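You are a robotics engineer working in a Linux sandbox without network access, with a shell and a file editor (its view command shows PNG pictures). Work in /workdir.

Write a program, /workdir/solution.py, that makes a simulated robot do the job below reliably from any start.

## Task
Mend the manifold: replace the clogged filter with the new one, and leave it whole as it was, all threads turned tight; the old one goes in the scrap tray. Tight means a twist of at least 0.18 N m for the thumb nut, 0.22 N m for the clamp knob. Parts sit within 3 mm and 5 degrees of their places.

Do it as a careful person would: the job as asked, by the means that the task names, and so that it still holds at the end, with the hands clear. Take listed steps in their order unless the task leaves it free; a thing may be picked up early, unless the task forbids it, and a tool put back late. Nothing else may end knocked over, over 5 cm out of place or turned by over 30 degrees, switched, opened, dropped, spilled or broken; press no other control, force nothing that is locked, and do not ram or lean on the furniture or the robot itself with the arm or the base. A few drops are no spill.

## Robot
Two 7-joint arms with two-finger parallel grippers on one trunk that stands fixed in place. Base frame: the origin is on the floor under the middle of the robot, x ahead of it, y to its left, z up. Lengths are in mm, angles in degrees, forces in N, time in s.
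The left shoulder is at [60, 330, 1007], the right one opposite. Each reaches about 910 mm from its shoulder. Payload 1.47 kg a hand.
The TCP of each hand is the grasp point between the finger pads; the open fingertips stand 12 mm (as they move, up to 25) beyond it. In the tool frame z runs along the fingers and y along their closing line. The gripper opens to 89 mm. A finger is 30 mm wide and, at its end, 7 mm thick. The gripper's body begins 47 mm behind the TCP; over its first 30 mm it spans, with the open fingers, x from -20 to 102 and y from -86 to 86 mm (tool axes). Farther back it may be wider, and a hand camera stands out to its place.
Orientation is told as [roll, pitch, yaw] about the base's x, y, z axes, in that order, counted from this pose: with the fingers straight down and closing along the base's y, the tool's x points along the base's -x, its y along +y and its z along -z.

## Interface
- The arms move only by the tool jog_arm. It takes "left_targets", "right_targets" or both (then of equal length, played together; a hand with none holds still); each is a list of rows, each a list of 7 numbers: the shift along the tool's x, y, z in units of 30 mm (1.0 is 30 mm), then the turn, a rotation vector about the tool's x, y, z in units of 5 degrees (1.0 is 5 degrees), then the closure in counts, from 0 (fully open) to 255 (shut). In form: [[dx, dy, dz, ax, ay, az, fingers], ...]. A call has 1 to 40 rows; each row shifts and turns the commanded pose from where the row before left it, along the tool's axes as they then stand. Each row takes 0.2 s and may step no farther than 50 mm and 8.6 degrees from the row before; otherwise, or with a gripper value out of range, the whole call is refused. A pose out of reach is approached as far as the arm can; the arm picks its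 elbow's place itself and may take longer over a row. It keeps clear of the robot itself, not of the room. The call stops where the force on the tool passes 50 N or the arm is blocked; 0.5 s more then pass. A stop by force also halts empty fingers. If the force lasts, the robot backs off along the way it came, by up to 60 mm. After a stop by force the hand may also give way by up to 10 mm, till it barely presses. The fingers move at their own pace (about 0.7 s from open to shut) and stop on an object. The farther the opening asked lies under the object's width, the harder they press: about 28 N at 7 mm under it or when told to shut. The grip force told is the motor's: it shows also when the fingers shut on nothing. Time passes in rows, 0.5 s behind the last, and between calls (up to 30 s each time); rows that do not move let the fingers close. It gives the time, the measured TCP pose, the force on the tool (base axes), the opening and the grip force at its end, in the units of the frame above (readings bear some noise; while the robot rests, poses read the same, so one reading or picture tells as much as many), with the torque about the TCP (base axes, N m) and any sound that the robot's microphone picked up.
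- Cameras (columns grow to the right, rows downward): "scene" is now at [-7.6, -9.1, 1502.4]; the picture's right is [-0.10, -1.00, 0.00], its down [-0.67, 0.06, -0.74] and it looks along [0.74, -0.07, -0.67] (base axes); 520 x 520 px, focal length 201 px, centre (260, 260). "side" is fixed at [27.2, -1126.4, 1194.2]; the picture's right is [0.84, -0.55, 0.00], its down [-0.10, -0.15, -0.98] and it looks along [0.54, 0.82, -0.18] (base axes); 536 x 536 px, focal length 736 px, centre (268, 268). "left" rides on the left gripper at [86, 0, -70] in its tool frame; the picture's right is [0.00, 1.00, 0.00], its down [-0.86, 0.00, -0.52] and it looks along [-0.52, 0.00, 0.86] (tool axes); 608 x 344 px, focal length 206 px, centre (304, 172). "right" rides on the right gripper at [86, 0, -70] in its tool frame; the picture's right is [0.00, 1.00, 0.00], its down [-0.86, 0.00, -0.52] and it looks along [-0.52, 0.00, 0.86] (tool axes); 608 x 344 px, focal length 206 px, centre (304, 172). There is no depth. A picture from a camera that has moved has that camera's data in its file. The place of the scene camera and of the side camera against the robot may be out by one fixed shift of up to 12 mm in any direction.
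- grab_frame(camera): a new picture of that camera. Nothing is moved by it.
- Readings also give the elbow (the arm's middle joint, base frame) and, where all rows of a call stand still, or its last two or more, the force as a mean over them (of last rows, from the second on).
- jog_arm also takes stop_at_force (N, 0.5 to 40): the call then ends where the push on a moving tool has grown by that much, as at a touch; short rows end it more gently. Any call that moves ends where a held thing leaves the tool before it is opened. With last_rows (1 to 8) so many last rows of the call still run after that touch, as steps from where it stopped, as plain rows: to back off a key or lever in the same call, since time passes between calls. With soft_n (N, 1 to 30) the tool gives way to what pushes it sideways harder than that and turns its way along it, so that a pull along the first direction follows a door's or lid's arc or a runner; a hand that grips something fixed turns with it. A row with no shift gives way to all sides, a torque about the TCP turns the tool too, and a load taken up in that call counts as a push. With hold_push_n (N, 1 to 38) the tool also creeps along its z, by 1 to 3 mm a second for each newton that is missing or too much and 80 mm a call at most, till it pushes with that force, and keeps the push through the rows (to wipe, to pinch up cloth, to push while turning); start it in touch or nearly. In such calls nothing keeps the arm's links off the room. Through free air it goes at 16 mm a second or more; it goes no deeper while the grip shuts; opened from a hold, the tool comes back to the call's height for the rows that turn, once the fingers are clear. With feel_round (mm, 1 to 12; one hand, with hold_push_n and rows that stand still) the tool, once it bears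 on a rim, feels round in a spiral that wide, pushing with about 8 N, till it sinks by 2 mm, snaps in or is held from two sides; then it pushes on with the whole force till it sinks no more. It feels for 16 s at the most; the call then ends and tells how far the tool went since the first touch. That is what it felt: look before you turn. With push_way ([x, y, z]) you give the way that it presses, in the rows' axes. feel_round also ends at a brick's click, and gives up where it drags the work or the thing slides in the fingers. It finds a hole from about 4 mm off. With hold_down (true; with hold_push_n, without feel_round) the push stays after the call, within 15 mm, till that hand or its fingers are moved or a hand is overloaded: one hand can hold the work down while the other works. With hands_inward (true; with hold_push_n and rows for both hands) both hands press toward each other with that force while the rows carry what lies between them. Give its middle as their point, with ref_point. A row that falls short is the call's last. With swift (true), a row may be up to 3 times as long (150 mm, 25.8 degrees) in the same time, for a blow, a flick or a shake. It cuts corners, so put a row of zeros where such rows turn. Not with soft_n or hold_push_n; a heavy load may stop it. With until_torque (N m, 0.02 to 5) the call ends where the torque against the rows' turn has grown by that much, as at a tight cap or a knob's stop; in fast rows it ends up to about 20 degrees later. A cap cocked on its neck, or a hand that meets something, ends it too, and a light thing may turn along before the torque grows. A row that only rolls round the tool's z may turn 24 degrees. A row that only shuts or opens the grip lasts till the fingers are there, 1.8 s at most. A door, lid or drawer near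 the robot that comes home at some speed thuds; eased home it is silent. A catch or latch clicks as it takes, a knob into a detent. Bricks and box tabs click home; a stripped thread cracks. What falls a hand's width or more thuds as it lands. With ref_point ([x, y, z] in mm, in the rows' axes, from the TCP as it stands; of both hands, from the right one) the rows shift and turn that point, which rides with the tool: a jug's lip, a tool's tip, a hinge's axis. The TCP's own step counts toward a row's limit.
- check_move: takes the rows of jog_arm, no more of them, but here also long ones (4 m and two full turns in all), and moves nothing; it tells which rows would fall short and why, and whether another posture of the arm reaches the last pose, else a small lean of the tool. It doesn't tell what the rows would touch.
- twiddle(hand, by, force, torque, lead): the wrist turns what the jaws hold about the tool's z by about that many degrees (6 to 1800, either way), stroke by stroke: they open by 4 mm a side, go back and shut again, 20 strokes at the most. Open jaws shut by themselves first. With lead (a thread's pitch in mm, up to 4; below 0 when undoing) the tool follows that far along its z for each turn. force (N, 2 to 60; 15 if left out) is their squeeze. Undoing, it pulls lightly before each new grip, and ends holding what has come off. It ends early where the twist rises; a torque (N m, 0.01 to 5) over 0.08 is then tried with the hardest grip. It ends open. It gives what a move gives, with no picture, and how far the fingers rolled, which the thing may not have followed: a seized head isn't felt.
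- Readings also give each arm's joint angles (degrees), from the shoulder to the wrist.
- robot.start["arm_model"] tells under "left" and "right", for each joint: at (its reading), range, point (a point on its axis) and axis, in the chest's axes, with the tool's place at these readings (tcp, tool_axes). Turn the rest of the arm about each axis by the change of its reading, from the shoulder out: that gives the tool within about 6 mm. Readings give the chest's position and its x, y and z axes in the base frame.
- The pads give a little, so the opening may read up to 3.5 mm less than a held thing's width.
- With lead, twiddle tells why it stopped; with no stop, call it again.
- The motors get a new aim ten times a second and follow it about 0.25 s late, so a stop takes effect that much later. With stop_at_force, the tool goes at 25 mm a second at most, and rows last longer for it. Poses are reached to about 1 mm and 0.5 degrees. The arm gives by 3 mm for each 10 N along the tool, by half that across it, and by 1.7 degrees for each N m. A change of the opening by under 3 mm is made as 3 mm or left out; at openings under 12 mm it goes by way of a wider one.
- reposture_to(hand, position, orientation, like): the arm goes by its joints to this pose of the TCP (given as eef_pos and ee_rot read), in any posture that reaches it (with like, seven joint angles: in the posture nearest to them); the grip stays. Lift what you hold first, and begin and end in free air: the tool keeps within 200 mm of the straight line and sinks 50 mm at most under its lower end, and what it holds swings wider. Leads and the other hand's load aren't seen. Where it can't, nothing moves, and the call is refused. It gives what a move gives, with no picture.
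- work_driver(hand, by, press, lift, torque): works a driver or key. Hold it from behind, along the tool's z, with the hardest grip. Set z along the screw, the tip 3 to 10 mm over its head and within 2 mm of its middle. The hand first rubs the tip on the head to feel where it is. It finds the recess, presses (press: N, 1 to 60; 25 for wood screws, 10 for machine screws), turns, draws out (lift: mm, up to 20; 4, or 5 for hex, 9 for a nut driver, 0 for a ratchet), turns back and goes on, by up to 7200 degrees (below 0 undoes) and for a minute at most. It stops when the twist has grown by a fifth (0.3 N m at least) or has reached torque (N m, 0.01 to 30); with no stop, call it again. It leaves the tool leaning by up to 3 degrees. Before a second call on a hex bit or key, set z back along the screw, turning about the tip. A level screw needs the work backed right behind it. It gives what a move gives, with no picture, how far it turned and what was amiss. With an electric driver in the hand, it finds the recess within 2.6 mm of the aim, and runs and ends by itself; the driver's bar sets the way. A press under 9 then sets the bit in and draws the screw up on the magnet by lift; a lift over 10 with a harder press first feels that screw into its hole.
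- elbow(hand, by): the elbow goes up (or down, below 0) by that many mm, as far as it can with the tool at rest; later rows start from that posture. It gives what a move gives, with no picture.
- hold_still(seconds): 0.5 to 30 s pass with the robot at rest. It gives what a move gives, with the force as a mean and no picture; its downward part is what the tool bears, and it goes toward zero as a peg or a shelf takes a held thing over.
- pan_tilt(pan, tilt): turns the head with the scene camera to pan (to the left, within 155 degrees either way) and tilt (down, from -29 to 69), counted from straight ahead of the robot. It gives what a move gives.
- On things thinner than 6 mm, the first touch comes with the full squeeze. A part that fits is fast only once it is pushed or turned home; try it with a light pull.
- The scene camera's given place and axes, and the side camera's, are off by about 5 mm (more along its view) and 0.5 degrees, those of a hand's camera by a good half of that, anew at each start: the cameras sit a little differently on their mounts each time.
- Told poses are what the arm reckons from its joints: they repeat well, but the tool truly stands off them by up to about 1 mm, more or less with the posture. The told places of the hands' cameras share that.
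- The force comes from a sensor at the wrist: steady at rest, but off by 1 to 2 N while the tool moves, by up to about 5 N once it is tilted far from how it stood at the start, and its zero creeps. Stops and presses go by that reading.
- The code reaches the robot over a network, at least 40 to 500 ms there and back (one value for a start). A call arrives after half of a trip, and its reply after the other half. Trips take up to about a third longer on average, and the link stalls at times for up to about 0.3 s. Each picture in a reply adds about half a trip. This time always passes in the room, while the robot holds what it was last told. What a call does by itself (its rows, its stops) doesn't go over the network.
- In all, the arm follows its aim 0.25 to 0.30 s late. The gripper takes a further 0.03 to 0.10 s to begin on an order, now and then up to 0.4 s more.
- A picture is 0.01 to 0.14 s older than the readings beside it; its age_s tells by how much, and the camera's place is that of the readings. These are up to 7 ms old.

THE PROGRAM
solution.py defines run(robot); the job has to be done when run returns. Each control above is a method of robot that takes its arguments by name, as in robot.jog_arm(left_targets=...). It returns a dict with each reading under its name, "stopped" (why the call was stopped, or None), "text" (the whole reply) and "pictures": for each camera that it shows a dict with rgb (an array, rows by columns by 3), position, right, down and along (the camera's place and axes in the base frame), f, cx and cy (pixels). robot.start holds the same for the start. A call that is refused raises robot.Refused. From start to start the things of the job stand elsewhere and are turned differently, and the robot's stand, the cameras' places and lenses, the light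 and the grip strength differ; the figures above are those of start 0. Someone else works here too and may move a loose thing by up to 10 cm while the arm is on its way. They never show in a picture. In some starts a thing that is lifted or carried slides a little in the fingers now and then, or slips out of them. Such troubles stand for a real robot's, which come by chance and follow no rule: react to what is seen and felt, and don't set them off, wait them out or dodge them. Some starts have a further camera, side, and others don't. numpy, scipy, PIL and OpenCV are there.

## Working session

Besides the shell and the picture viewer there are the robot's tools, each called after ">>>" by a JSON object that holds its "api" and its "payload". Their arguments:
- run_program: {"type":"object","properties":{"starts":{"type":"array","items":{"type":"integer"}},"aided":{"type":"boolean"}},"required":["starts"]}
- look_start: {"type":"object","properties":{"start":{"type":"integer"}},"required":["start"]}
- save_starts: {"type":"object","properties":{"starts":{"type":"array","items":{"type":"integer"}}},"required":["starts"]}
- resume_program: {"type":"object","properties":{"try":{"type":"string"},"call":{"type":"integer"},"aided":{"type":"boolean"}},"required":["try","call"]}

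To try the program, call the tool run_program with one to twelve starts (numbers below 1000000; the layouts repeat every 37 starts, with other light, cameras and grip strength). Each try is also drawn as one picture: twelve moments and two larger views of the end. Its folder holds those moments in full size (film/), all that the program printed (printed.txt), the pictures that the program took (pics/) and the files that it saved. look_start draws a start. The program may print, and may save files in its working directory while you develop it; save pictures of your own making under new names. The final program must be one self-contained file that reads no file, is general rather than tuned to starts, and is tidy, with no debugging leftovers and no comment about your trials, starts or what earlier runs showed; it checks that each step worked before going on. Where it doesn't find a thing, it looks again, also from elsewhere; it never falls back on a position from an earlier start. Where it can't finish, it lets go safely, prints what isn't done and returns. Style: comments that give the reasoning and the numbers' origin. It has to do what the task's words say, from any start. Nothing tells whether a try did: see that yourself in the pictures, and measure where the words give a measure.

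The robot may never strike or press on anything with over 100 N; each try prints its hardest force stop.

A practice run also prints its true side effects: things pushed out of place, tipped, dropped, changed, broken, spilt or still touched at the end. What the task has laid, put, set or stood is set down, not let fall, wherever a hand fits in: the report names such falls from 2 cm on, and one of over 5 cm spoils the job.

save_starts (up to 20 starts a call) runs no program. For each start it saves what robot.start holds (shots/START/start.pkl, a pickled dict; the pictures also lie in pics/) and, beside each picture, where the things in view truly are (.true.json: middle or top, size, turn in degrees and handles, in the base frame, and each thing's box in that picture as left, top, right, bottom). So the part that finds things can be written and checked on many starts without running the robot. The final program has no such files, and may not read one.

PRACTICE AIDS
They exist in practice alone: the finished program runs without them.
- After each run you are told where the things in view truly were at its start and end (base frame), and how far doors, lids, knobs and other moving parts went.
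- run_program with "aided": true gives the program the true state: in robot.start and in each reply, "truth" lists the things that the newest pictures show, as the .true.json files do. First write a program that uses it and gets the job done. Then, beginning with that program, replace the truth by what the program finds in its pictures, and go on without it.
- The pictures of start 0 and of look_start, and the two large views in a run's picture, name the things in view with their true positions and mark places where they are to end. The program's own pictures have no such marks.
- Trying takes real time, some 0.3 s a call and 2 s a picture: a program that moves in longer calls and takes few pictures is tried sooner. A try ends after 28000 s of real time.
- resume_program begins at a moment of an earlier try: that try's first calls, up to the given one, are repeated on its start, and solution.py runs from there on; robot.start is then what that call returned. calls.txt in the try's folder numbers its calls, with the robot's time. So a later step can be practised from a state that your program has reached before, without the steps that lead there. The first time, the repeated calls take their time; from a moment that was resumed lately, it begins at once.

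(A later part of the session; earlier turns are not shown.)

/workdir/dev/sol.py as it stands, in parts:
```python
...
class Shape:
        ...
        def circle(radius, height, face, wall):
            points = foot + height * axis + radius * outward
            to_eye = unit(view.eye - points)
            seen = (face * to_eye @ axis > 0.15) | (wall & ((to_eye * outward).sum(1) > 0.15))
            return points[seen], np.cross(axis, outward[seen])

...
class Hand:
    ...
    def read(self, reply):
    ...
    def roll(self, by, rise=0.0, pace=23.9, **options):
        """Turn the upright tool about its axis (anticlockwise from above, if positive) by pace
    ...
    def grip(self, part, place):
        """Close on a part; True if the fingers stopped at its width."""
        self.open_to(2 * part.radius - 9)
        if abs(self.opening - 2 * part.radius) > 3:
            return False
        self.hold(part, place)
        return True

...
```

>>> {"api": "run_program", "payload": {"starts": [1000,1001,1002,1003,1004,1005,1006,1007,1008,1009,1010,1011]}}

```text
start 1000: the program ran to its end; ended at 1146 s after 574 calls; force stops 0; side effects: none; picture: runs/065_start1000/film.png
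truly, at the start (base frame, mm): bowl seal middle [640.0, -100.0, 782.0], turned -90.0 degrees; new filter middle [605.0, -438.0, 770.0], turned -176.0 degrees; filter bowl middle [640.0, -100.0, 831.0], turned -90.0 degrees; fiber washer middle [640.0, -100.0, 880.0], turned -90.0 degrees; clamp knob middle [640.0, -100.0, 894.0], turned -90.0 degrees; scrap top [649.0, 105.0, 744.0], turned -72.0 degrees
truly, at the end (base frame, mm): bowl seal middle [640.0, -100.0, 782.0], turned -90.0 degrees; new filter middle [641.0, -99.0, 818.0], turned -143.0 degrees; filter bowl middle [641.0, -100.0, 831.0], turned -60.0 degrees; fiber washer middle [640.0, -100.0, 880.0], turned -75.0 degrees; clamp knob middle [640.0, -100.0, 894.0], turned -75.0 degrees; clogged filter middle [650.0, 102.0, 774.0], turned -90.0 degrees; scrap top [649.0, 105.0, 744.0], turned -72.0 degrees
t 1145.5 calls 574 views 78 cpu 23

start 1001: the program ran to its end; ended at 1024 s after 565 calls; force stops 0; side effects: none; picture: runs/065_start1001/film.png
truly, at the start (base frame, mm): bowl seal middle [690.0, -150.0, 782.0], turned -90.0 degrees; new filter middle [716.0, -310.0, 770.0], turned 57.0 degrees; filter bowl middle [690.0, -150.0, 831.0], turned -90.0 degrees; fiber washer middle [690.0, -150.0, 880.0], turned -90.0 degrees; clamp knob middle [690.0, -150.0, 894.0], turned -90.0 degrees; scrap top [648.0, 67.0, 744.0], turned -94.0 degrees
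truly, at the end (base frame, mm): bowl seal middle [690.0, -150.0, 782.0], turned -90.0 degrees; new filter middle [690.0, -150.0, 818.0], turned 71.0 degrees; filter bowl middle [690.0, -150.0, 831.0], turned -60.0 degrees; fiber washer middle [690.0, -150.0, 880.0], turned -59.0 degrees; clamp knob middle [690.0, -150.0, 894.0], turned -71.0 degrees; clogged filter middle [648.0, 64.0, 774.0], turned -87.0 degrees; scrap top [648.0, 67.0, 744.0], turned -94.0 degrees
Note: the thumb nut slipped from the fingers.
t 1023.8 calls 565 views 83 cpu 25

start 1002: the program ran to its end; ended at 1190 s after 614 calls; force stops 0; side effects: none; picture: runs/065_start1002/film.png
truly, at the start (base frame, mm): bowl seal middle [640.0, -150.0, 782.0], turned -90.0 degrees; new filter middle [698.0, -468.0, 770.0], turned -109.0 degrees; filter bowl middle [640.0, -150.0, 831.0], turned -90.0 degrees; fiber washer middle [640.0, -150.0, 880.0], turned -90.0 degrees; clamp knob middle [640.0, -150.0, 894.0], turned -90.0 degrees; scrap top [610.0, 210.0, 744.0], turned -53.0 degrees
truly, at the end (base frame, mm): bowl seal middle [640.0, -150.0, 782.0], turned -90.0 degrees; new filter middle [640.0, -150.0, 818.0], turned -111.0 degrees; filter bowl middle [640.0, -150.0, 831.0], turned -105.0 degrees; fiber washer middle [640.0, -150.0, 880.0], turned -75.0 degrees; clamp knob middle [640.0, -150.0, 894.0], turned -72.0 degrees; clogged filter middle [615.0, 215.0, 774.0], turned -93.0 degrees; scrap top [610.0, 210.0, 744.0], turned -53.0 degrees; scrap tray middle [610.0, 210.0, 755.0], turned -53.0 degrees
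t 1189.6 calls 614 views 77 cpu 23

start 1003: the program ran to its end; ended at 1153 s after 596 calls; force stops 0; side effects: none; picture: runs/065_start1003/film.png
truly, at the start (base frame, mm): bowl seal middle [640.0, -100.0, 782.0], turned -90.0 degrees; new filter middle [671.0, -242.0, 770.0], turned -87.0 degrees; filter bowl middle [640.0, -100.0, 831.0], turned -90.0 degrees; fiber washer middle [640.0, -100.0, 880.0], turned -90.0 degrees; clamp knob middle [640.0, -100.0, 894.0], turned -90.0 degrees; scrap top [690.0, 248.0, 744.0], turned -100.0 degrees
truly, at the end (base frame, mm): bowl seal middle [640.0, -100.0, 782.0], turned -90.0 degrees; new filter middle [641.0, -100.0, 818.0], turned -74.0 degrees; filter bowl middle [640.0, -100.0, 831.0], turned -57.0 degrees; fiber washer middle [640.0, -100.0, 880.0], turned -105.0 degrees; clamp knob middle [640.0, -100.0, 894.0], turned -73.0 degrees; clogged filter middle [686.0, 251.0, 774.0], turned -70.0 degrees; scrap top [690.0, 248.0, 744.0], turned -100.0 degrees; scrap tray middle [690.0, 248.0, 755.0], turned -100.0 degrees
Note: the clogged filter slipped from the fingers.
t 1152.8 calls 596 views 87 cpu 28

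start 1004: the program ran to its end; ended at 996 s after 547 calls; force stops 0; side effects: none; picture: runs/065_start1004/film.png
truly, at the start (base frame, mm): bowl seal middle [640.0, 50.0, 782.0], turned -90.0 degrees; new filter middle [715.0, -45.0, 770.0], turned -71.0 degrees; filter bowl middle [640.0, 50.0, 831.0], turned -90.0 degrees; fiber washer middle [640.0, 50.0, 880.0], turned -90.0 degrees; clamp knob middle [640.0, 50.0, 894.0], turned -90.0 degrees; scrap top [661.0, 418.0, 744.0], turned -74.0 degrees
truly, at the end (base frame, mm): bowl seal middle [640.0, 50.0, 782.0], turned -90.0 degrees; new filter middle [639.0, 51.0, 818.0], turned -68.0 degrees; filter bowl middle [640.0, 50.0, 831.0], turned -105.0 degrees; fiber washer middle [640.0, 50.0, 880.0], turned -75.0 degrees; clamp knob middle [640.0, 50.0, 894.0], turned -90.0 degrees; clogged filter middle [663.0, 418.0, 774.0], turned -86.0 degrees; scrap top [661.0, 418.0, 744.0], turned -74.0 degrees; scrap tray middle [661.0, 418.0, 755.0], turned -74.0 degrees
t 996.4 calls 547 views 78 cpu 23

start 1005: the program ran to its end; ended at 1167 s after 532 calls; force stops 0; side effects: none; picture: runs/065_start1005/film.png
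truly, at the start (base frame, mm): bowl seal middle [640.0, -50.0, 782.0], turned -90.0 degrees; new filter middle [533.0, -172.0, 770.0], turned 113.0 degrees; filter bowl middle [640.0, -50.0, 831.0], turned -90.0 degrees; fiber washer middle [640.0, -50.0, 880.0], turned -90.0 degrees; clamp knob middle [640.0, -50.0, 894.0], turned -90.0 degrees; scrap top [710.0, 157.0, 744.0], turned -93.0 degrees
truly, at the end (base frame, mm): bowl seal middle [640.0, -50.0, 782.0], turned -90.0 degrees; new filter middle [641.0, -50.0, 818.0], turned 120.0 degrees; filter bowl middle [640.0, -50.0, 831.0], turned -60.0 degrees; fiber washer middle [640.0, -50.0, 880.0], turned -75.0 degrees; thumb nut middle [640.0, -50.0, 859.0], turned -33.0 degrees; clamp knob middle [640.0, -50.0, 894.0], turned -72.0 degrees; clogged filter middle [710.0, 161.0, 774.0], turned -94.0 degrees; scrap top [710.0, 157.0, 744.0], turned -93.0 degrees
t 1166.8 calls 532 views 77 cpu 22

start 1006: the program ran to its end; ended at 1087 s after 570 calls; force stops 0; side effects: none; picture: runs/065_start1006/film.png
truly, at the start (base frame, mm): bowl seal middle [690.0, -100.0, 782.0], turned -90.0 degrees; new filter middle [624.0, -394.0, 770.0], turned -122.0 degrees; filter bowl middle [690.0, -100.0, 831.0], turned -90.0 degrees; fiber washer middle [690.0, -100.0, 880.0], turned -90.0 degrees; clamp knob middle [690.0, -100.0, 894.0], turned -90.0 degrees; scrap top [744.0, 129.0, 744.0], turned -87.0 degrees
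truly, at the end (base frame, mm): bowl seal middle [690.0, -100.0, 782.0], turned -90.0 degrees; new filter middle [690.0, -99.0, 818.0], turned -96.0 degrees; end disc middle [690.0, -100.0, 851.0], turned -58.0 degrees; filter bowl middle [690.0, -100.0, 831.0], turned -104.0 degrees; fiber washer middle [690.0, -100.0, 880.0], turned -74.0 degrees; clamp knob middle [690.0, -100.0, 894.0], turned -60.0 degrees; clogged filter middle [746.0, 129.0, 774.0], turned -91.0 degrees; scrap top [744.0, 129.0, 744.0], turned -87.0 degrees
t 1086.6 calls 570 views 81 cpu 26

start 1007: the program ran to its end; ended at 991 s after 543 calls; force stops 0; side effects: none; picture: runs/065_start1007/film.png
truly, at the start (base frame, mm): bowl seal middle [640.0, -150.0, 782.0], turned -90.0 degrees; new filter middle [646.0, -265.0, 770.0], turned -131.0 degrees; filter bowl middle [640.0, -150.0, 831.0], turned -90.0 degrees; fiber washer middle [640.0, -150.0, 880.0], turned -90.0 degrees; clamp knob middle [640.0, -150.0, 894.0], turned -90.0 degrees; scrap top [629.0, 182.0, 744.0], turned -79.0 degrees
truly, at the end (base frame, mm): bowl seal middle [640.0, -150.0, 782.0], turned -90.0 degrees; new filter middle [641.0, -150.0, 818.0], turned -120.0 degrees; filter bowl middle [640.0, -150.0, 831.0], turned -75.0 degrees; fiber washer middle [640.0, -150.0, 880.0], turned -89.0 degrees; clamp knob middle [640.0, -150.0, 894.0], turned -86.0 degrees; clogged filter middle [629.0, 181.0, 774.0], turned -95.0 degrees; scrap top [629.0, 182.0, 744.0], turned -79.0 degrees; scrap tray middle [629.0, 182.0, 755.0], turned -79.0 degrees
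t 990.6 calls 543 views 79 cpu 23

start 1008: the program ran to its end; ended at 1086 s after 574 calls; force stops 0; side effects: none; picture: runs/065_start1008/film.png
truly, at the start (base frame, mm): bowl seal middle [640.0, 50.0, 782.0], turned -90.0 degrees; new filter middle [709.0, -322.0, 770.0], turned 132.0 degrees; filter bowl middle [640.0, 50.0, 831.0], turned -90.0 degrees; fiber washer middle [640.0, 50.0, 880.0], turned -90.0 degrees; clamp knob middle [640.0, 50.0, 894.0], turned -90.0 degrees; scrap top [572.0, 346.0, 744.0], turned -100.0 degrees
truly, at the end (base frame, mm): bowl seal middle [640.0, 50.0, 782.0], turned -90.0 degrees; new filter middle [640.0, 49.0, 818.0], turned 155.0 degrees; filter bowl middle [640.0, 50.0, 831.0], turned -75.0 degrees; fiber washer middle [640.0, 50.0, 880.0], turned -105.0 degrees; clamp knob middle [640.0, 50.0, 894.0], turned -88.0 degrees; clogged filter middle [572.0, 346.0, 774.0], turned -92.0 degrees; scrap top [572.0, 346.0, 744.0], turned -100.0 degrees; scrap tray middle [572.0, 346.0, 755.0], turned -100.0 degrees
t 1086.0 calls 574 views 86 cpu 23

start 1009: the program ran to its end; ended at 1090 s after 587 calls; force stops 0; side effects: none; picture: runs/065_start1009/film.png
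truly, at the start (base frame, mm): bowl seal middle [690.0, -50.0, 782.0], turned -90.0 degrees; new filter middle [772.0, -372.0, 770.0], turned -169.0 degrees; filter bowl middle [690.0, -50.0, 831.0], turned -90.0 degrees; fiber washer middle [690.0, -50.0, 880.0], turned -90.0 degrees; clamp knob middle [690.0, -50.0, 894.0], turned -90.0 degrees; scrap top [734.0, 286.0, 744.0], turned -116.0 degrees
truly, at the end (base frame, mm): bowl seal middle [690.0, -50.0, 782.0], turned -90.0 degrees; new filter middle [689.0, -50.0, 818.0], turned -141.0 degrees; filter bowl middle [690.0, -50.0, 831.0], turned -109.0 degrees; fiber washer middle [690.0, -50.0, 880.0], turned -76.0 degrees; clamp knob middle [690.0, -50.0, 894.0], turned -69.0 degrees; clogged filter middle [735.0, 289.0, 774.0], turned -84.0 degrees; scrap top [734.0, 286.0, 744.0], turned -116.0 degrees; scrap tray middle [734.0, 286.0, 755.0], turned -116.0 degrees
t 1089.6 calls 587 views 92 cpu 58

start 1010: the program ran to its end; ended at 1018 s after 552 calls; force stops 0; side effects: none; picture: runs/065_start1010/film.png
truly, at the start (base frame, mm): bowl seal middle [640.0, 50.0, 782.0], turned -90.0 degrees; new filter middle [574.0, -52.0, 770.0], turned 37.0 degrees; filter bowl middle [640.0, 50.0, 831.0], turned -90.0 degrees; fiber washer middle [640.0, 50.0, 880.0], turned -90.0 degrees; clamp knob middle [640.0, 50.0, 894.0], turned -90.0 degrees; scrap top [608.0, 254.0, 744.0], turned -109.0 degrees
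truly, at the end (base frame, mm): bowl seal middle [640.0, 50.0, 782.0], turned -90.0 degrees; new filter middle [640.0, 49.0, 818.0], turned 48.0 degrees; filter bowl middle [640.0, 50.0, 831.0], turned -121.0 degrees; fiber washer middle [640.0, 50.0, 880.0], turned -120.0 degrees; clamp knob middle [640.0, 50.0, 894.0], turned -87.0 degrees; clogged filter middle [610.0, 260.0, 774.0], turned -87.0 degrees; scrap top [608.0, 254.0, 744.0], turned -109.0 degrees; scrap tray middle [608.0, 254.0, 755.0], turned -109.0 degrees
t 1017.5 calls 552 views 77 cpu 23

start 1011: the program ran to its end; ended at 986 s after 551 calls; force stops 0; side effects: none; picture: runs/065_start1011/film.png
truly, at the start (base frame, mm): bowl seal middle [690.0, -50.0, 782.0], turned -90.0 degrees; new filter middle [770.0, -395.0, 770.0], turned -107.0 degrees; filter bowl middle [690.0, -50.0, 831.0], turned -90.0 degrees; fiber washer middle [690.0, -50.0, 880.0], turned -90.0 degrees; clamp knob middle [690.0, -50.0, 894.0], turned -90.0 degrees; scrap top [680.0, 163.0, 744.0], turned -121.0 degrees
truly, at the end (base frame, mm): bowl seal middle [690.0, -50.0, 782.0], turned -90.0 degrees; new filter middle [689.0, -51.0, 818.0], turned -79.0 degrees; filter bowl middle [690.0, -50.0, 831.0], turned -60.0 degrees; fiber washer middle [690.0, -50.0, 880.0], turned -76.0 degrees; clamp knob middle [690.0, -50.0, 894.0], turned -73.0 degrees; clogged filter middle [680.0, 162.0, 774.0], turned -90.0 degrees; scrap top [680.0, 163.0, 744.0], turned -121.0 degrees; scrap tray middle [680.0, 163.0, 755.0], turned -121.0 degrees
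t 985.7 calls 551 views 81 cpu 25
```

```bash
cd /workdir; cat > dev/verify.py <<'EOF'
import re,sys,glob
for f in sorted(sum((glob.glob(f'/workdir/runs/{a}*/trace.txt') for a in sys.argv[1:]),[])):
    L=open(f).read().split('\n'); out=[]
    lvl=[float(x) for x in re.findall(r'-?\d+\.\d+',next(l for l in L if '< survey' in l).split('post')[1])[:3]][2]
    for i,l in enumerate(L):
        if '< screw_tight = True' in l:
            j=max(k for k in range(i) if '> screw_tight' in L[k]); name=re.search(r'screw_tight\(\w+,([a-z ]+)',L[j])[1]
            rolls=[x for x in L[j:i] if 'roll(' in x]; M=[float(re.search(r' M (-?[\d.]+)',x)[1]) for x in rolls]
            g=max(k for k in range(j,i) if 'grip(' in L[k]); zero=float(re.search(r' M (-?[\d.]+)',L[g-2])[1]) if ' M ' in L[g-2] else float(re.search(r' M (-?[\d.]+)',L[g-1])[1])
            turn=sum(float(re.search(r'roll\(\w+,(-?[\d.]+)',x)[1]) for x in rolls if re.search(r'roll\(\w+,-',x) and '= True' in x)
            out.append(f"{name[:5]} max {max(M)-zero:.2f} last {M[-1]-zero:.2f} n {len(M)} z {float(re.search(r' z ([0-9.]+)',rolls[-1])[1])-lvl:.1f}")
    print(f.split('/')[-2],' | '.join(out),'| sounds',[re.sub(r'.*SOUND ','',l)[:60] for l in L if 'SOUND' in l],'locates',sum('> locate' in l for l in L),'mishaps',sum(l.count('Mishap') for l in L))
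EOF
python3 dev/verify.py 065
```

```text
065_start1000 thumb max 0.31 last 0.29 n 55 z 140.6 | clamp max 0.50 last 0.50 n 34 z 175.7 | sounds [] locates 0 mishaps 0
065_start1001 thumb max 0.35 last 0.34 n 26 z 141.8 | clamp max 0.44 last 0.38 n 36 z 176.7 | sounds [] locates 1 mishaps 0
065_start1002 thumb max 0.25 last 0.25 n 96 z 141.3 | clamp max 0.39 last 0.39 n 35 z 175.9 | sounds [] locates 0 mishaps 0
065_start1003 thumb max 0.37 last 0.37 n 25 z 141.1 | clamp max 0.42 last 0.39 n 33 z 176.1 | sounds [] locates 1 mishaps 0
065_start1004 thumb max 0.35 last 0.34 n 26 z 140.6 | clamp max 0.38 last 0.38 n 34 z 175.9 | sounds [] locates 0 mishaps 0
065_start1005 thumb max 0.36 last 0.33 n 28 z 141.3 | clamp max 0.40 last 0.40 n 32 z 176.2 | sounds [] locates 0 mishaps 0
065_start1006 thumb max 0.34 last 0.32 n 48 z 140.9 | clamp max 0.39 last 0.37 n 32 z 176.5 | sounds [] locates 1 mishaps 0
065_start1007 thumb max 0.33 last 0.28 n 37 z 141.1 | clamp max 0.42 last 0.42 n 29 z 176.3 | sounds [] locates 0 mishaps 0
065_start1008 thumb max 0.34 last 0.34 n 27 z 141.6 | clamp max 0.44 last 0.44 n 33 z 176.5 | sounds [] locates 0 mishaps 0
065_start1009 thumb max 0.36 last 0.36 n 33 z 141.7 | clamp max 0.37 last 0.37 n 30 z 176.2 | sounds [] locates 2 mishaps 0
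065_start1010 thumb max 0.34 last 0.29 n 31 z 141.0 | clamp max 0.41 last 0.41 n 33 z 175.9 | sounds [] locates 0 mishaps 0
065_start1011 thumb max 0.36 last 0.36 n 30 z 142.3 | clamp max 0.42 last 0.40 n 32 z 175.5 | sounds [] locates 1 mishaps 0
```

View /workdir/runs/065_start1003/film.png

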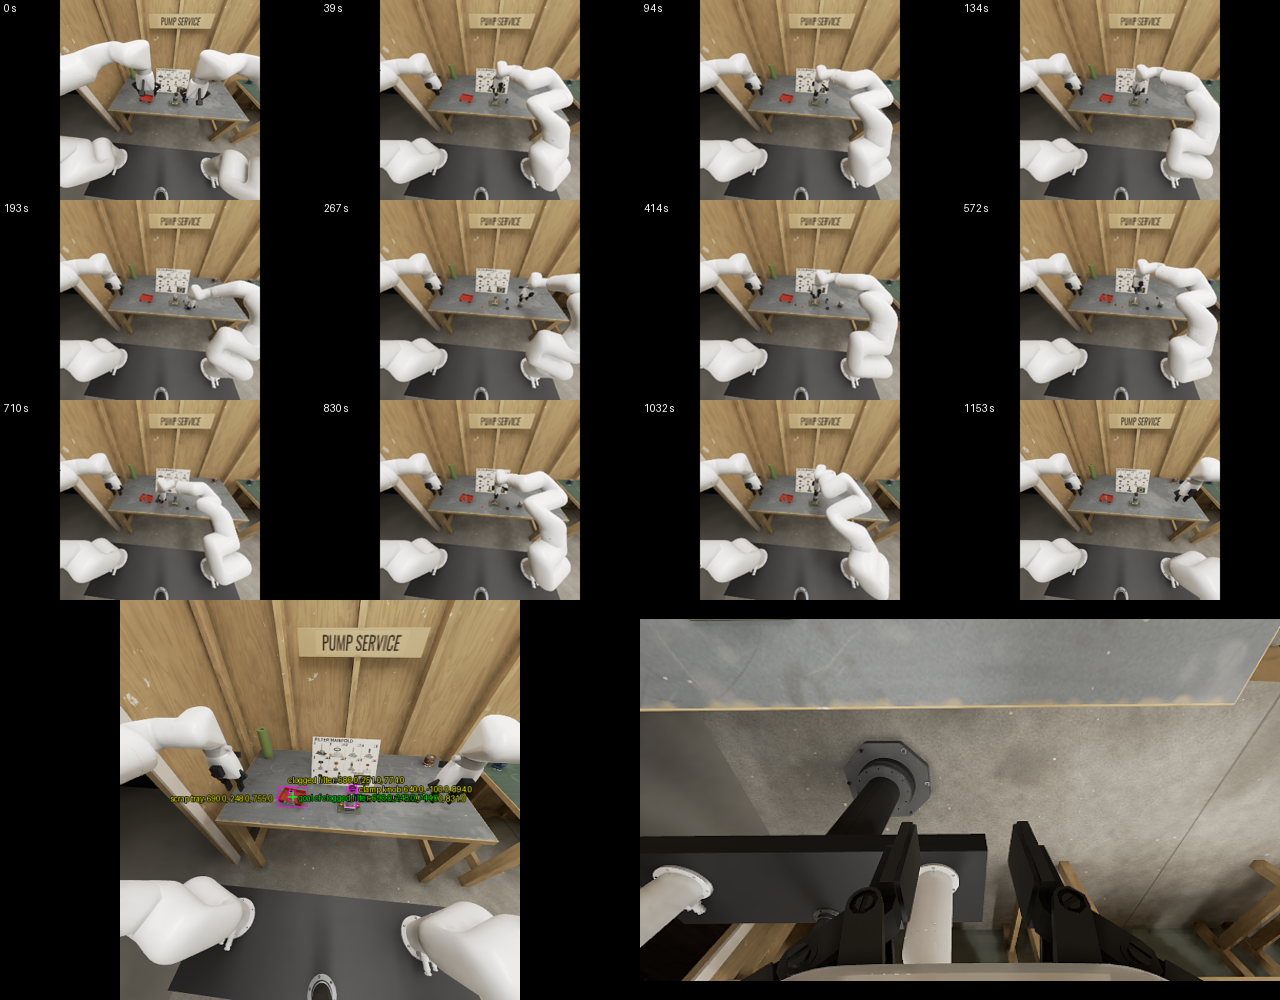

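```bash
cd /workdir; f=runs/065_start1002/trace.txt; a=$(grep -n "> screw_tight(.*thumb" $f | cut -d: -f1); b=$(grep -n "< screw_tight" $f | head -1 | cut -d: -f1); sed -n "${a},${b}p" $f | grep -v STOP | sed -E 's/err \[[^]]*\]//; s/ J \[.*//; s/ +/ /g' | awk 'NR>30' | cut -c1-150
```

```text
 756.8 #376 roll(right,270.00) = True z 882.2 yaw -28 F [0.10 0.00 -0.10] M 0.010 w 38.4 g 0.1
 758.1 #377 go(right,([639.93 -149.76 881.61],-27.60,0)) = True z 882.2 yaw -28 F [0.10 0.00 -0.20] M 0.000 w 38.4 g 0.1
 759.9 #378 grip(right,thumb nut,([639.93 -149.76 854.76],[0.00 0.00 1.00])) = True z 882.2 yaw -28 F [0.10 0.20 -0.40] M 0.010 w 25.3 g 27.8
 770.3 #379 roll(right,-270.00,-0.75,8,until_torque=0.10) = False z 881.4 yaw -272 F [-0.10 0.10 -0.10] M -0.060 w 25.3 g 27.2
 771.5 #380 roll(right,-3) = True z 881.4 yaw -275 F [-0.40 0.00 0.10] M 0.050 w 25.3 g 27.4
 772.8 #381 roll(right,-3) = True z 881.4 yaw -278 F [-0.20 -0.10 0.00] M 0.060 w 25.3 g 27.1
 774.0 #382 roll(right,-3) = True z 881.4 yaw -281 F [0.10 -0.10 -0.10] M 0.060 w 25.3 g 27.4
 776.0 #383 roll(right,-16.70,-0.05,8,until_torque=0.10) = False z 881.4 yaw -293 F [0.10 -0.10 -0.20] M -0.070 w 25.3 g 27.5
 777.2 #384 roll(right,-3) = True z 881.3 yaw -296 F [-0.20 -0.20 -0.30] M 0.050 w 25.3 g 27.5
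 778.4 #385 roll(right,-1.10) = True z 881.3 yaw -298 F [-0.30 -0.30 -0.10] M 0.060 w 25.3 g 27.4
 783.1 #387 roll(right,270.00) = True z 881.3 yaw -28 F [-0.10 0.10 -0.20] M 0.010 w 38.4 g 0.1
 784.3 #388 go(right,([639.93 -149.76 880.86],-27.60,0)) = True z 880.5 yaw -28 F [-0.10 0.20 -0.20] M 0.010 w 38.4 g 0.0
 786.3 #389 grip(right,thumb nut,([639.93 -149.76 854.01],[0.00 0.00 1.00])) = True z 880.6 yaw -28 F [0.00 0.30 0.00] M 0.010 w 25.3 g 27.6
 787.5 #390 roll(right,-3) = True z 880.6 yaw -31 F [-0.20 -0.20 -0.10] M 0.070 w 25.3 g 27.5
 788.7 #391 roll(right,-3) = True z 880.6 yaw -34 F [0.00 -0.10 -0.50] M 0.070 w 25.3 g 27.0
 789.9 #392 roll(right,-3) = True z 880.6 yaw -37 F [-0.30 0.20 0.00] M 0.080 w 25.3 g 27.5
 791.1 #393 roll(right,-3) = True z 880.6 yaw -40 F [-0.40 -0.10 -0.20] M 0.090 w 25.3 g 26.9
 792.4 #394 roll(right,-3) = True z 880.6 yaw -43 F [0.00 -0.10 0.10] M 0.120 w 25.3 g 27.2
 793.6 #395 roll(right,-3) = True z 880.6 yaw -46 F [0.10 0.00 0.10] M 0.090 w 25.3 g 27.2
 794.8 #396 roll(right,-3) = True z 880.6 yaw -49 F [-0.40 -0.40 0.00] M 0.070 w 25.3 g 26.9
 796.1 #397 roll(right,-3) = True z 880.6 yaw -52 F [0.20 0.20 -0.30] M 0.060 w 25.3 g 27.2
 797.4 #398 roll(right,-3) = True z 880.6 yaw -55 F [0.40 0.50 -0.30] M 0.100 w 25.3 g 27.3
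 798.6 #399 roll(right,-3) = True z 880.6 yaw -58 F [0.30 0.10 -0.10] M 0.090 w 25.3 g 27.2
 799.9 #400 roll(right,-3) = True z 880.5 yaw -61 F [-1.60 -0.90 0.70] M 0.100 w 25.3 g 27.4
 801.2 #401 roll(right,-3) = True z 880.5 yaw -64 F [0.20 0.20 -0.20] M 0.120 w 25.3 g 27.8
 802.4 #402 roll(right,-3) = True z 880.5 yaw -67 F [0.30 0.40 -0.20] M 0.110 w 25.3 g 28.1
 803.6 #403 roll(right,-3) = True z 880.5 yaw -70 F [0.20 0.00 -0.40] M 0.120 w 25.3 g 27.1
 804.8 #404 roll(right,-3) = True z 880.5 yaw -73 F [-0.30 -0.10 -0.10] M 0.130 w 25.3 g 27.7
 806.1 #405 roll(right,-3) = True z 880.5 yaw -76 F [0.80 0.40 0.00] M 0.200 w 25.3 g 27.4
 807.4 #406 roll(right,-3) = True z 880.5 yaw -79 F [0.00 0.30 0.10] M 0.150 w 25.3 g 27.1
 808.6 #407 roll(right,-3) = True z 880.5 yaw -82 F [-0.30 0.10 -0.10] M 0.150 w 25.3 g 27.7
 809.9 #408 roll(right,-3) = True z 880.5 yaw -85 F [0.50 0.30 0.00] M 0.180 w 25.6 g 27.7
 811.0 #409 roll(right,-3) = True z 880.5 yaw -88 F [0.10 0.20 -0.20] M 0.170 w 25.6 g 28.1
 812.3 #410 roll(right,-3) = True z 880.5 yaw -91 F [-0.70 -0.10 0.30] M 0.200 w 25.6 g 28.3
 813.5 #411 roll(right,-3) = True z 880.5 yaw -94 F [-0.60 0.50 0.30] M 0.200 w 25.6 g 27.5
 814.7 #412 roll(right,-3) = True z 880.4 yaw -97 F [-0.30 -0.20 0.20] M 0.180 w 25.9 g 28.2
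 816.0 #413 roll(right,-3) = True z 880.4 yaw -100 F [-1.00 -0.20 0.60] M 0.170 w 25.9 g 27.9
 817.2 #414 roll(right,-3) = True z 880.4 yaw -103 F [-0.60 0.30 0.30] M 0.150 w 25.9 g 28.5
 818.4 #415 roll(right,-3) = True z 880.4 yaw -106 F [-1.30 -0.20 0.10] M 0.190 w 25.9 g 27.4
 819.6 #416 roll(right,-3) = True z 880.4 yaw -109 F [1.50 0.50 0.00] M 0.080 w 25.6 g 28.6
 820.8 #417 roll(right,-3) = True z 880.4 yaw -112 F [-0.50 -0.20 -0.10] M 0.100 w 25.6 g 28.1
 822.1 #418 roll(right,-3) = True z 880.4 yaw -115 F [0.00 0.10 -0.10] M 0.040 w 25.3 g 28.0
 823.3 #419 roll(right,-3) = True z 880.4 yaw -118 F [-0.30 0.20 0.00] M 0.190 w 25.3 g 27.5
 824.6 #420 roll(right,-3) = True z 880.4 yaw -121 F [0.80 0.00 0.00] M 0.130 w 25.3 g 27.4
 826.5 #421 roll(right,-3) = True z 880.4 yaw -124 F [1.40 0.80 -2.20] M 0.130 w 25.6 g 27.6
 827.7 #422 roll(right,-3) = True z 880.5 yaw -127 F [0.10 -0.10 -2.80] M 0.180 w 25.6 g 27.9
 829.0 #423 roll(right,-3) = True z 880.6 yaw -130 F [0.00 0.00 -3.30] M 0.220 w 25.6 g 27.7
 830.2 #424 roll(right,-1.50) = True z 880.6 yaw -131 F [-0.60 -0.40 -1.10] M 0.180 w 25.6 g 27.7
 831.4 #425 roll(right,-3) = True z 880.7 yaw -134 F [-1.00 -0.10 -0.50] M 0.140 w 25.9 g 27.7
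 832.6 #426 roll(right,-3) = True z 880.8 yaw -137 F [-0.50 -0.20 -0.40] M 0.130 w 25.9 g 27.7
 833.9 #427 roll(right,-3) = True z 880.9 yaw -140 F [0.10 -0.20 -0.30] M 0.140 w 25.9 g 27.9
 835.1 #428 roll(right,-3) = True z 880.9 yaw -143 F [-0.10 -0.20 -0.30] M 0.100 w 25.9 g 27.8
 836.3 #429 roll(right,-3) = True z 881.0 yaw -146 F [-0.40 0.10 -0.20] M 0.070 w 25.6 g 27.7
 837.5 #430 roll(right,-3) = True z 881.2 yaw -149 F [0.10 0.00 -0.50] M 0.060 w 25.6 g 27.5
 838.8 #431 roll(right,-3) = True z 881.3 yaw -152 F [0.10 0.00 -0.50] M 0.150 w 25.3 g 27.7
 840.0 #432 roll(right,-3) = True z 881.3 yaw -155 F [-0.30 -0.10 -0.20] M 0.160 w 25.3 g 27.3
 841.3 #433 roll(right,-3) = True z 881.4 yaw -158 F [0.00 0.00 -0.50] M 0.180 w 25.3 g 27.9
 842.5 #434 roll(right,-3) = True z 881.4 yaw -161 F [-0.90 0.00 -0.30] M 0.220 w 25.6 g 27.8
 843.7 #435 roll(right,-1.50) = True z 881.4 yaw -163 F [-0.10 0.20 -0.30] M 0.250 w 25.6 g 27.7
 844.9 #436 roll(right,-1.50) = True z 881.5 yaw -164 F [0.10 -0.20 -0.30] M 0.180 w 25.6 g 27.7
 846.1 #437 roll(right,-3) = True z 881.5 yaw -167 F [-0.20 0.10 -0.60] M 0.190 w 25.6 g 27.9
 847.3 #438 roll(right,-3) = True z 881.6 yaw -170 F [-0.30 0.20 -0.40] M 0.240 w 25.9 g 27.7
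 848.6 #439 roll(right,-1.50) = True z 881.6 yaw -172 F [-0.10 0.00 -0.40] M 0.170 w 25.9 g 27.9
 849.8 #440 roll(right,-3) = True z 881.7 yaw -175 F [-0.30 0.60 -0.30] M 0.210 w 25.9 g 28.2
 851.9 #441 roll(right,-3) = True z 881.7 yaw -178 F [2.50 0.60 0.00] M 0.100 w 25.9 g 27.9
 853.1 #442 roll(right,-3) = True z 881.6 yaw -181 F [2.00 -0.40 1.90] M 0.080 w 25.6 g 27.9
 854.4 #443 roll(right,-3) = True z 881.5 yaw -184 F [0.80 -0.20 2.90] M 0.110 w 25.6 g 27.7
 855.6 #444 roll(right,-3) = True z 881.5 yaw -187 F [0.80 0.30 0.30] M 0.100 w 25.3 g 27.4
 856.8 #445 roll(right,-3) = True z 881.5 yaw -190 F [-2.80 -0.60 0.70] M 0.200 w 25.3 g 27.7
 858.0 #446 roll(right,-3) = True z 881.5 yaw -193 F [0.00 -0.50 0.40] M 0.230 w 25.3 g 27.4
 859.4 #447 roll(right,-1.50) = True z 881.5 yaw -194 F [0.90 0.20 -0.10] M 0.260 w 25.3 g 27.4
 860.6 #448 roll(right,-1.50) = True z 881.5 yaw -196 F [-0.90 -0.60 0.90] M 0.220 w 25.6 g 27.4
 861.8 #449 roll(right,-1.50) = True z 881.4 yaw -197 F [-1.60 -0.50 1.00] M 0.190 w 25.6 g 27.8
 863.1 #450 roll(right,-3) = True z 881.4 yaw -200 F [-1.10 -0.50 0.30] M 0.210 w 25.6 g 27.9
 864.3 #451 roll(right,-3) = True z 881.4 yaw -203 F [-1.30 -0.80 0.90] M 0.160 w 25.9 g 27.8
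 865.5 #452 roll(right,-3) = True z 881.4 yaw -206 F [0.40 0.10 -0.40] M 0.220 w 25.9 g 28.1
 866.7 #453 roll(right,-1.50) = True z 881.4 yaw -208 F [-2.00 -0.10 -0.50] M 0.210 w 25.9 g 28.3
 867.9 #454 roll(right,-3) = True z 881.4 yaw -211 F [-0.20 -0.10 -0.40] M 0.160 w 25.9 g 28.0
 869.1 #455 roll(right,-3) = True z 881.3 yaw -214 F [-0.30 -0.50 -0.30] M 0.130 w 25.9 g 28.3
 870.4 #456 roll(right,-3) = True z 881.3 yaw -217 F [0.80 0.30 -0.10] M 0.140 w 25.6 g 27.9
 871.5 #457 roll(right,-3) = True z 881.3 yaw -220 F [0.30 0.30 -0.20] M 0.080 w 25.6 g 27.8
 872.8 #458 roll(right,-3) = True z 881.3 yaw -223 F [-0.60 -0.20 -0.20] M 0.140 w 25.3 g 28.1
 874.0 #459 roll(right,-3) = True z 881.3 yaw -226 F [-0.50 -0.40 0.10] M 0.250 w 25.3 g 27.4
 875.2 #460 roll(right,-1.50) = True z 881.3 yaw -227 F [-1.20 -0.20 0.20] M 0.220 w 25.3 g 27.8
 876.4 #461 roll(right,-1.50) = True z 881.3 yaw -229 F [-1.50 -0.40 1.00] M 0.200 w 25.3 g 27.1
 877.8 #462 roll(right,-3) = True z 881.3 yaw -232 F [-1.70 -0.50 1.10] M 0.260 w 25.6 g 27.8
 879.1 #463 roll(right,-1.50) = True z 881.3 yaw -233 F [1.70 0.60 -0.10] M 0.260 w 25.6 g 28.3
 879.1 #463 < screw_tight = True 
```

```bash
cd /workdir; for s in 1001 1003 1006 1009 1011; do echo == $s; grep -n -B7 "> locate" runs/065_start$s/trace.txt | sed -E 's/err \[[^]]*\]//; s/ J \[.*//; s/ +/ /g' | cut -c1-170; grep "< locate\|< examine" runs/065_start$s/trace.txt | sed -E 's/ +/ /g'| cut -c1-170; done
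```

```text
== 1001
582- 584.9 #330 match view52 thumb nut 0.92 at [620.22 -280.65 741.33] axis [0.00 0.00 1.00] moved [0.00 0.00 0.80]
583- 586.6 #331 STOP stopped in row 5 (right hand): the held thing left the tool; the commanded pose is now the measured one
584- 586.6 #331 ! go(right,([620.19 -280.15 807.40],-174.91,0),pace=5,touch=15) Dropped the thumb nut slipped from the fingers
585- 586.6 #331 ! lift(right) Dropped the thumb nut slipped from the fingers
586- 586.6 #331 ! pick(thumb nut,fn) Dropped the thumb nut slipped from the fingers
587- 586.6 #331 > leave(right,thumb nut,([620.23 -280.80 761.63],[0.00 0.00 1.00]))
588- 589.5 #333 go(right,([620.80 -280.70 822.50],-175.10,-0.10),pace=10) = True z 822.8 yaw -175 F [-0.30 -0.50 0.40] M 0.020 w 40.1 g 0.0
589: 589.5 #333 > locate(thumb nut,trusting=True)
 597.4 #339 < examine = (0.96,([619.34 -281.54 740.53],[0.00 0.00 1.00])) 
 597.4 #339 < locate = None loose middle [619.34 -281.54 746.03] axis [0.00 0.00 1.00]
== 1003
366- 466.1 #247 go(right,([648.23 56.10 970.72],-158.32,40),pace=35) = True z 970.6 yaw -158 F [0.60 -0.10 0.70] M 0.020 w 28.1 g 27.0
367- 468.2 #248 STOP stopped in row 5 (right hand): the held thing left the tool; the commanded pose is now the measured one
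368- 468.2 #248 ! go(right,([648.23 56.10 840.72],-158.32,40),pace=35) Dropped the clogged filter slipped from the fingers
369- 468.2 #248 ! carry(right,([677.59 245.56 847.72],-152.19,40.00)) Dropped the clogged filter slipped from the fingers
370- 468.2 #248 ! put_in_tray(right) Dropped the clogged filter slipped from the fingers
371- 468.2 #248 > leave(right,clogged filter,([657.27 60.01 778.99],[0.00 0.00 1.00]))
372- 471.3 #250 go(right,([648.50 56.60 885.30],-158.26,39.90),pace=10) = True z 885.3 yaw -158 F [0.30 -0.20 0.60] M 0.010 w 42.2 g 0.0
373: 471.3 #250 > locate(clogged filter,trusting=True)
 487.9 #259 < examine = (0.90,([653.57 59.29 739.42],[0.00 0.00 1.00])) 
 487.9 #259 < locate = None loose middle [653.57 59.29 769.42] axis [0.00 0.00 1.00]
== 1006
806- 901.0 #480 go(right,([630.36 -238.45 801.53],-170.88,0),pace=35) = True z 801.7 yaw -171 F [-0.10 0.20 0.40] M -0.020 w 57.6 g 0.0
807- 901.0 #481 view72 right
808- 901.0 #481 match view72 clamp knob 0.01 at [633.91 -232.67 740.53] axis [0.00 0.00 1.00] moved [4.16 6.69 0.00]
809- 901.0 #481 match view72 clamp knob 0.76 at [654.59 -327.20 740.53] axis [0.00 0.00 1.00] moved [-13.17 -21.84 0.00]
810- 901.0 #481 match view72 clamp knob 0.40 at [483.61 -299.73 740.53] axis [0.00 0.00 1.00] moved [-30.14 -12.37 0.00]
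811- 901.0 #481 match view72 clamp knob 0.29 at [521.90 -118.46 740.53] axis [0.00 0.00 1.00] moved [-29.85 -7.09 0.00]
812- 901.0 #481 match view72 clamp knob 0.00 at [638.58 -231.39 740.53] axis [0.00 0.00 1.00] moved [8.22 7.06 0.00]
813: 901.0 #481 > locate(clamp knob,trusting=True)
 909.3 #487 < examine = (0.83,([655.54 -326.34 740.53],[0.00 0.00 1.00])) 
 909.3 #487 < locate = None loose middle [655.54 -326.34 753.03] axis [0.00 0.00 1.00]
== 1009
519- 544.3 #308 view48 right
520- 544.3 #308 match view48 filter bowl 0.88 at [629.61 89.78 739.74] axis [0.00 0.00 1.00] moved [-0.17 -0.17 0.00]
521- 544.3 #308 match view48 thumb nut 0.92 at [638.87 -272.79 739.74] axis [0.00 0.00 1.00] moved [-0.46 -0.92 0.00]
522- 544.3 #308 match view48 fiber washer 0.88 at [710.00 -202.68 739.74] axis [0.00 0.00 1.00] moved [-0.76 -0.35 0.00]
523- 544.3 #308 match view48 clamp knob 0.61 at [629.52 -192.93 739.74] axis [0.00 0.00 1.00] moved [0.00 -1.24 0.00]
524- 544.3 #308 match view48 end disc 0.83 at [729.77 -283.23 739.74] axis [0.00 0.00 1.00] moved [-0.42 -1.20 0.00]
525- 544.3 #308 match view48 new filter 0.75 at [689.75 -50.75 792.78] axis [0.00 0.00 1.00] moved [0.00 0.00 5.03]
526: 544.3 #308 > locate(new filter)
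--
752- 776.4 #435 go(right,([630.27 88.77 874.74],-53.70,0),pace=35) = True z 874.4 yaw -54 F [-0.40 0.20 -0.40] M -0.010 w 70.9 g 0.1
753- 776.4 #436 view66 right
754- 776.4 #436 match view66 fiber washer 0.76 at [709.51 -201.69 739.74] axis [0.00 0.00 1.00] moved [-0.52 -0.26 0.00]
755- 776.4 #436 match view66 filter bowl 0.05 at [620.59 82.63 739.74] axis [0.00 0.00 1.00] moved [-9.68 -6.13 0.00]
756- 776.4 #436 match view66 filter bowl 0.40 at [664.17 10.58 739.74] axis [0.00 0.00 1.00] moved [5.90 -8.19 0.00]
757- 776.4 #436 match view66 clamp knob 0.37 at [627.88 -190.52 739.74] axis [0.00 0.00 1.00] moved [-3.18 2.40 0.00]
758- 776.4 #436 match view66 filter bowl 0.05 at [620.59 82.63 739.74] axis [0.00 0.00 1.00] moved [-9.68 -6.13 0.00]
759: 776.4 #436 > locate(filter bowl,trusting=True)
 553.9 #315 < examine = (0.81,([689.75 -50.75 784.98],[0.00 0.00 1.00])) 
 553.9 #315 < locate = None stack middle [689.75 -50.75 817.74] axis [0.00 0.00 1.00]
 789.3 #443 < examine = (0.05,([683.69 96.97 765.24],[-0.82 0.57 0.00])) 
 818.9 #449 < examine = (0.78,([639.76 161.93 739.74],[0.00 0.00 1.00])) 
 818.9 #449 < locate = None loose middle [639.76 161.93 786.74] axis [0.00 0.00 1.00]
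== 1011
479- 510.6 #291 match view43 clamp knob 0.00 at [622.71 -198.05 740.32] axis [0.00 0.00 1.00] moved [-8.57 -8.57 0.00]
480- 510.6 #291 match view43 thumb nut 0.00 at [752.64 -277.01 740.32] axis [0.00 0.00 1.00] moved [-8.57 -8.57 0.00]
481- 510.6 #291 match view43 fiber washer 0.00 at [703.35 -207.08 740.32] axis [0.00 0.00 1.00] moved [-8.57 -8.57 0.00]
482- 510.6 #291 match view43 end disc 0.08 at [621.23 -499.08 740.32] axis [0.00 0.00 1.00] moved [-9.28 -8.97 0.00]
483- 510.6 #291 match view43 end disc 0.64 at [584.67 -567.49 740.32] axis [0.00 0.00 1.00] moved [-5.83 -13.39 0.00]
484- 510.6 #291 match view43 end disc 0.15 at [601.66 -500.77 740.32] axis [0.00 0.00 1.00] moved [-18.84 -10.66 0.00]
485- 510.6 #291 match view43 end disc 0.08 at [621.23 -499.08 740.32] axis [0.00 0.00 1.00] moved [-9.28 -8.97 0.00]
486: 510.6 #291 > locate(end disc,trusting=True)
 518.6 #297 < examine = (0.81,([584.77 -567.00 740.32],[0.00 0.00 1.00])) 
 518.6 #297 < locate = None loose middle [584.77 -567.00 743.32] axis [0.00 0.00 1.00]
```

```bash
cd /workdir; cat > dev/nut.py <<'EOF'
import re,sys,glob,numpy as np
import matplotlib; matplotlib.use('Agg')
EOF
python3 dev/nut.py 2>&1 | tail -1; cat > dev/nut.py <<'EOF'
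import re,sys,glob,numpy as np,cv2
rows=[]
for f in sorted(sum((glob.glob(f'/workdir/runs/{a}*/trace.txt') for a in sys.argv[1:]),[])):
    L=open(f).read().split('\n')
    for i,l in enumerate(L):
        if '< screw_tight = True' in l:
            j=max(k for k in range(i) if '> screw_tight' in L[k])
            if 'thumb' not in L[j]: continue
            pts=[];turn=0;last=None;g=0
            for x in L[j:i]:
                m=re.search(r'(roll|grip)\(\w+,(.*?)\) = (\w+).* z ([\d.]+) yaw (-?\d+) F \[(.*?)\] M (-?[\d.]+) w ([\d.]+) g ([\d.]+)',x)
                if not m: continue
                yaw=float(m[5])
                if m[1]=='roll' and m[2].startswith('-') and last is not None: turn+=last-yaw; pts.append((turn,float(m[7]),float(m[8]),m[3]=='True')); g=max(g,float(m[9]))
                if m[1]=='grip': pts.append((turn,np.nan,0,0))
                last=yaw
            rows.append((f.split('/')[-2],np.array(pts,float),g))
W,Hh=400,130; n=len(rows); C=4; im=np.full(((n+C-1)//C*Hh,C*W,3),255,np.uint8)
for k,(name,p,g) in enumerate(rows):
    ox,oy=k%C*W,k//C*Hh; small=p[~np.isnan(p[:,1])]; t0=small[np.argmax(small[:,1]>0.045),0]-20
    X=lambda t:int(ox+10+(t-t0)*1.3); Y=lambda m:int(oy+Hh-10-m*280)
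    for m,c in ((0,(0,0,0)),(.18,(0,0,255)),(.32,(0,160,0))): cv2.line(im,(ox,Y(m)),(ox+W-8,Y(m)),c,1)
    for t,m,w,ok in p:
        if t<t0 or X(t)>ox+W: continue
        if np.isnan(m): cv2.line(im,(X(t),oy+15),(X(t),oy+Hh-10),(200,200,200),1)
        else: cv2.circle(im,(X(t),Y(m)),2,(200,0,0) if ok else (0,120,255),-1)
    cv2.putText(im,f'{name} g{g:.0f} max{np.nanmax(p[:,1]):.2f}',(ox+130,oy+12),0,0.45,(0,0,0),1)
cv2.imwrite('/workdir/dev/m.png',im)
EOF
python3 dev/nut.py 053 058 063 064 065
```

```text
ModuleNotFoundError: No module named 'matplotlib'
```

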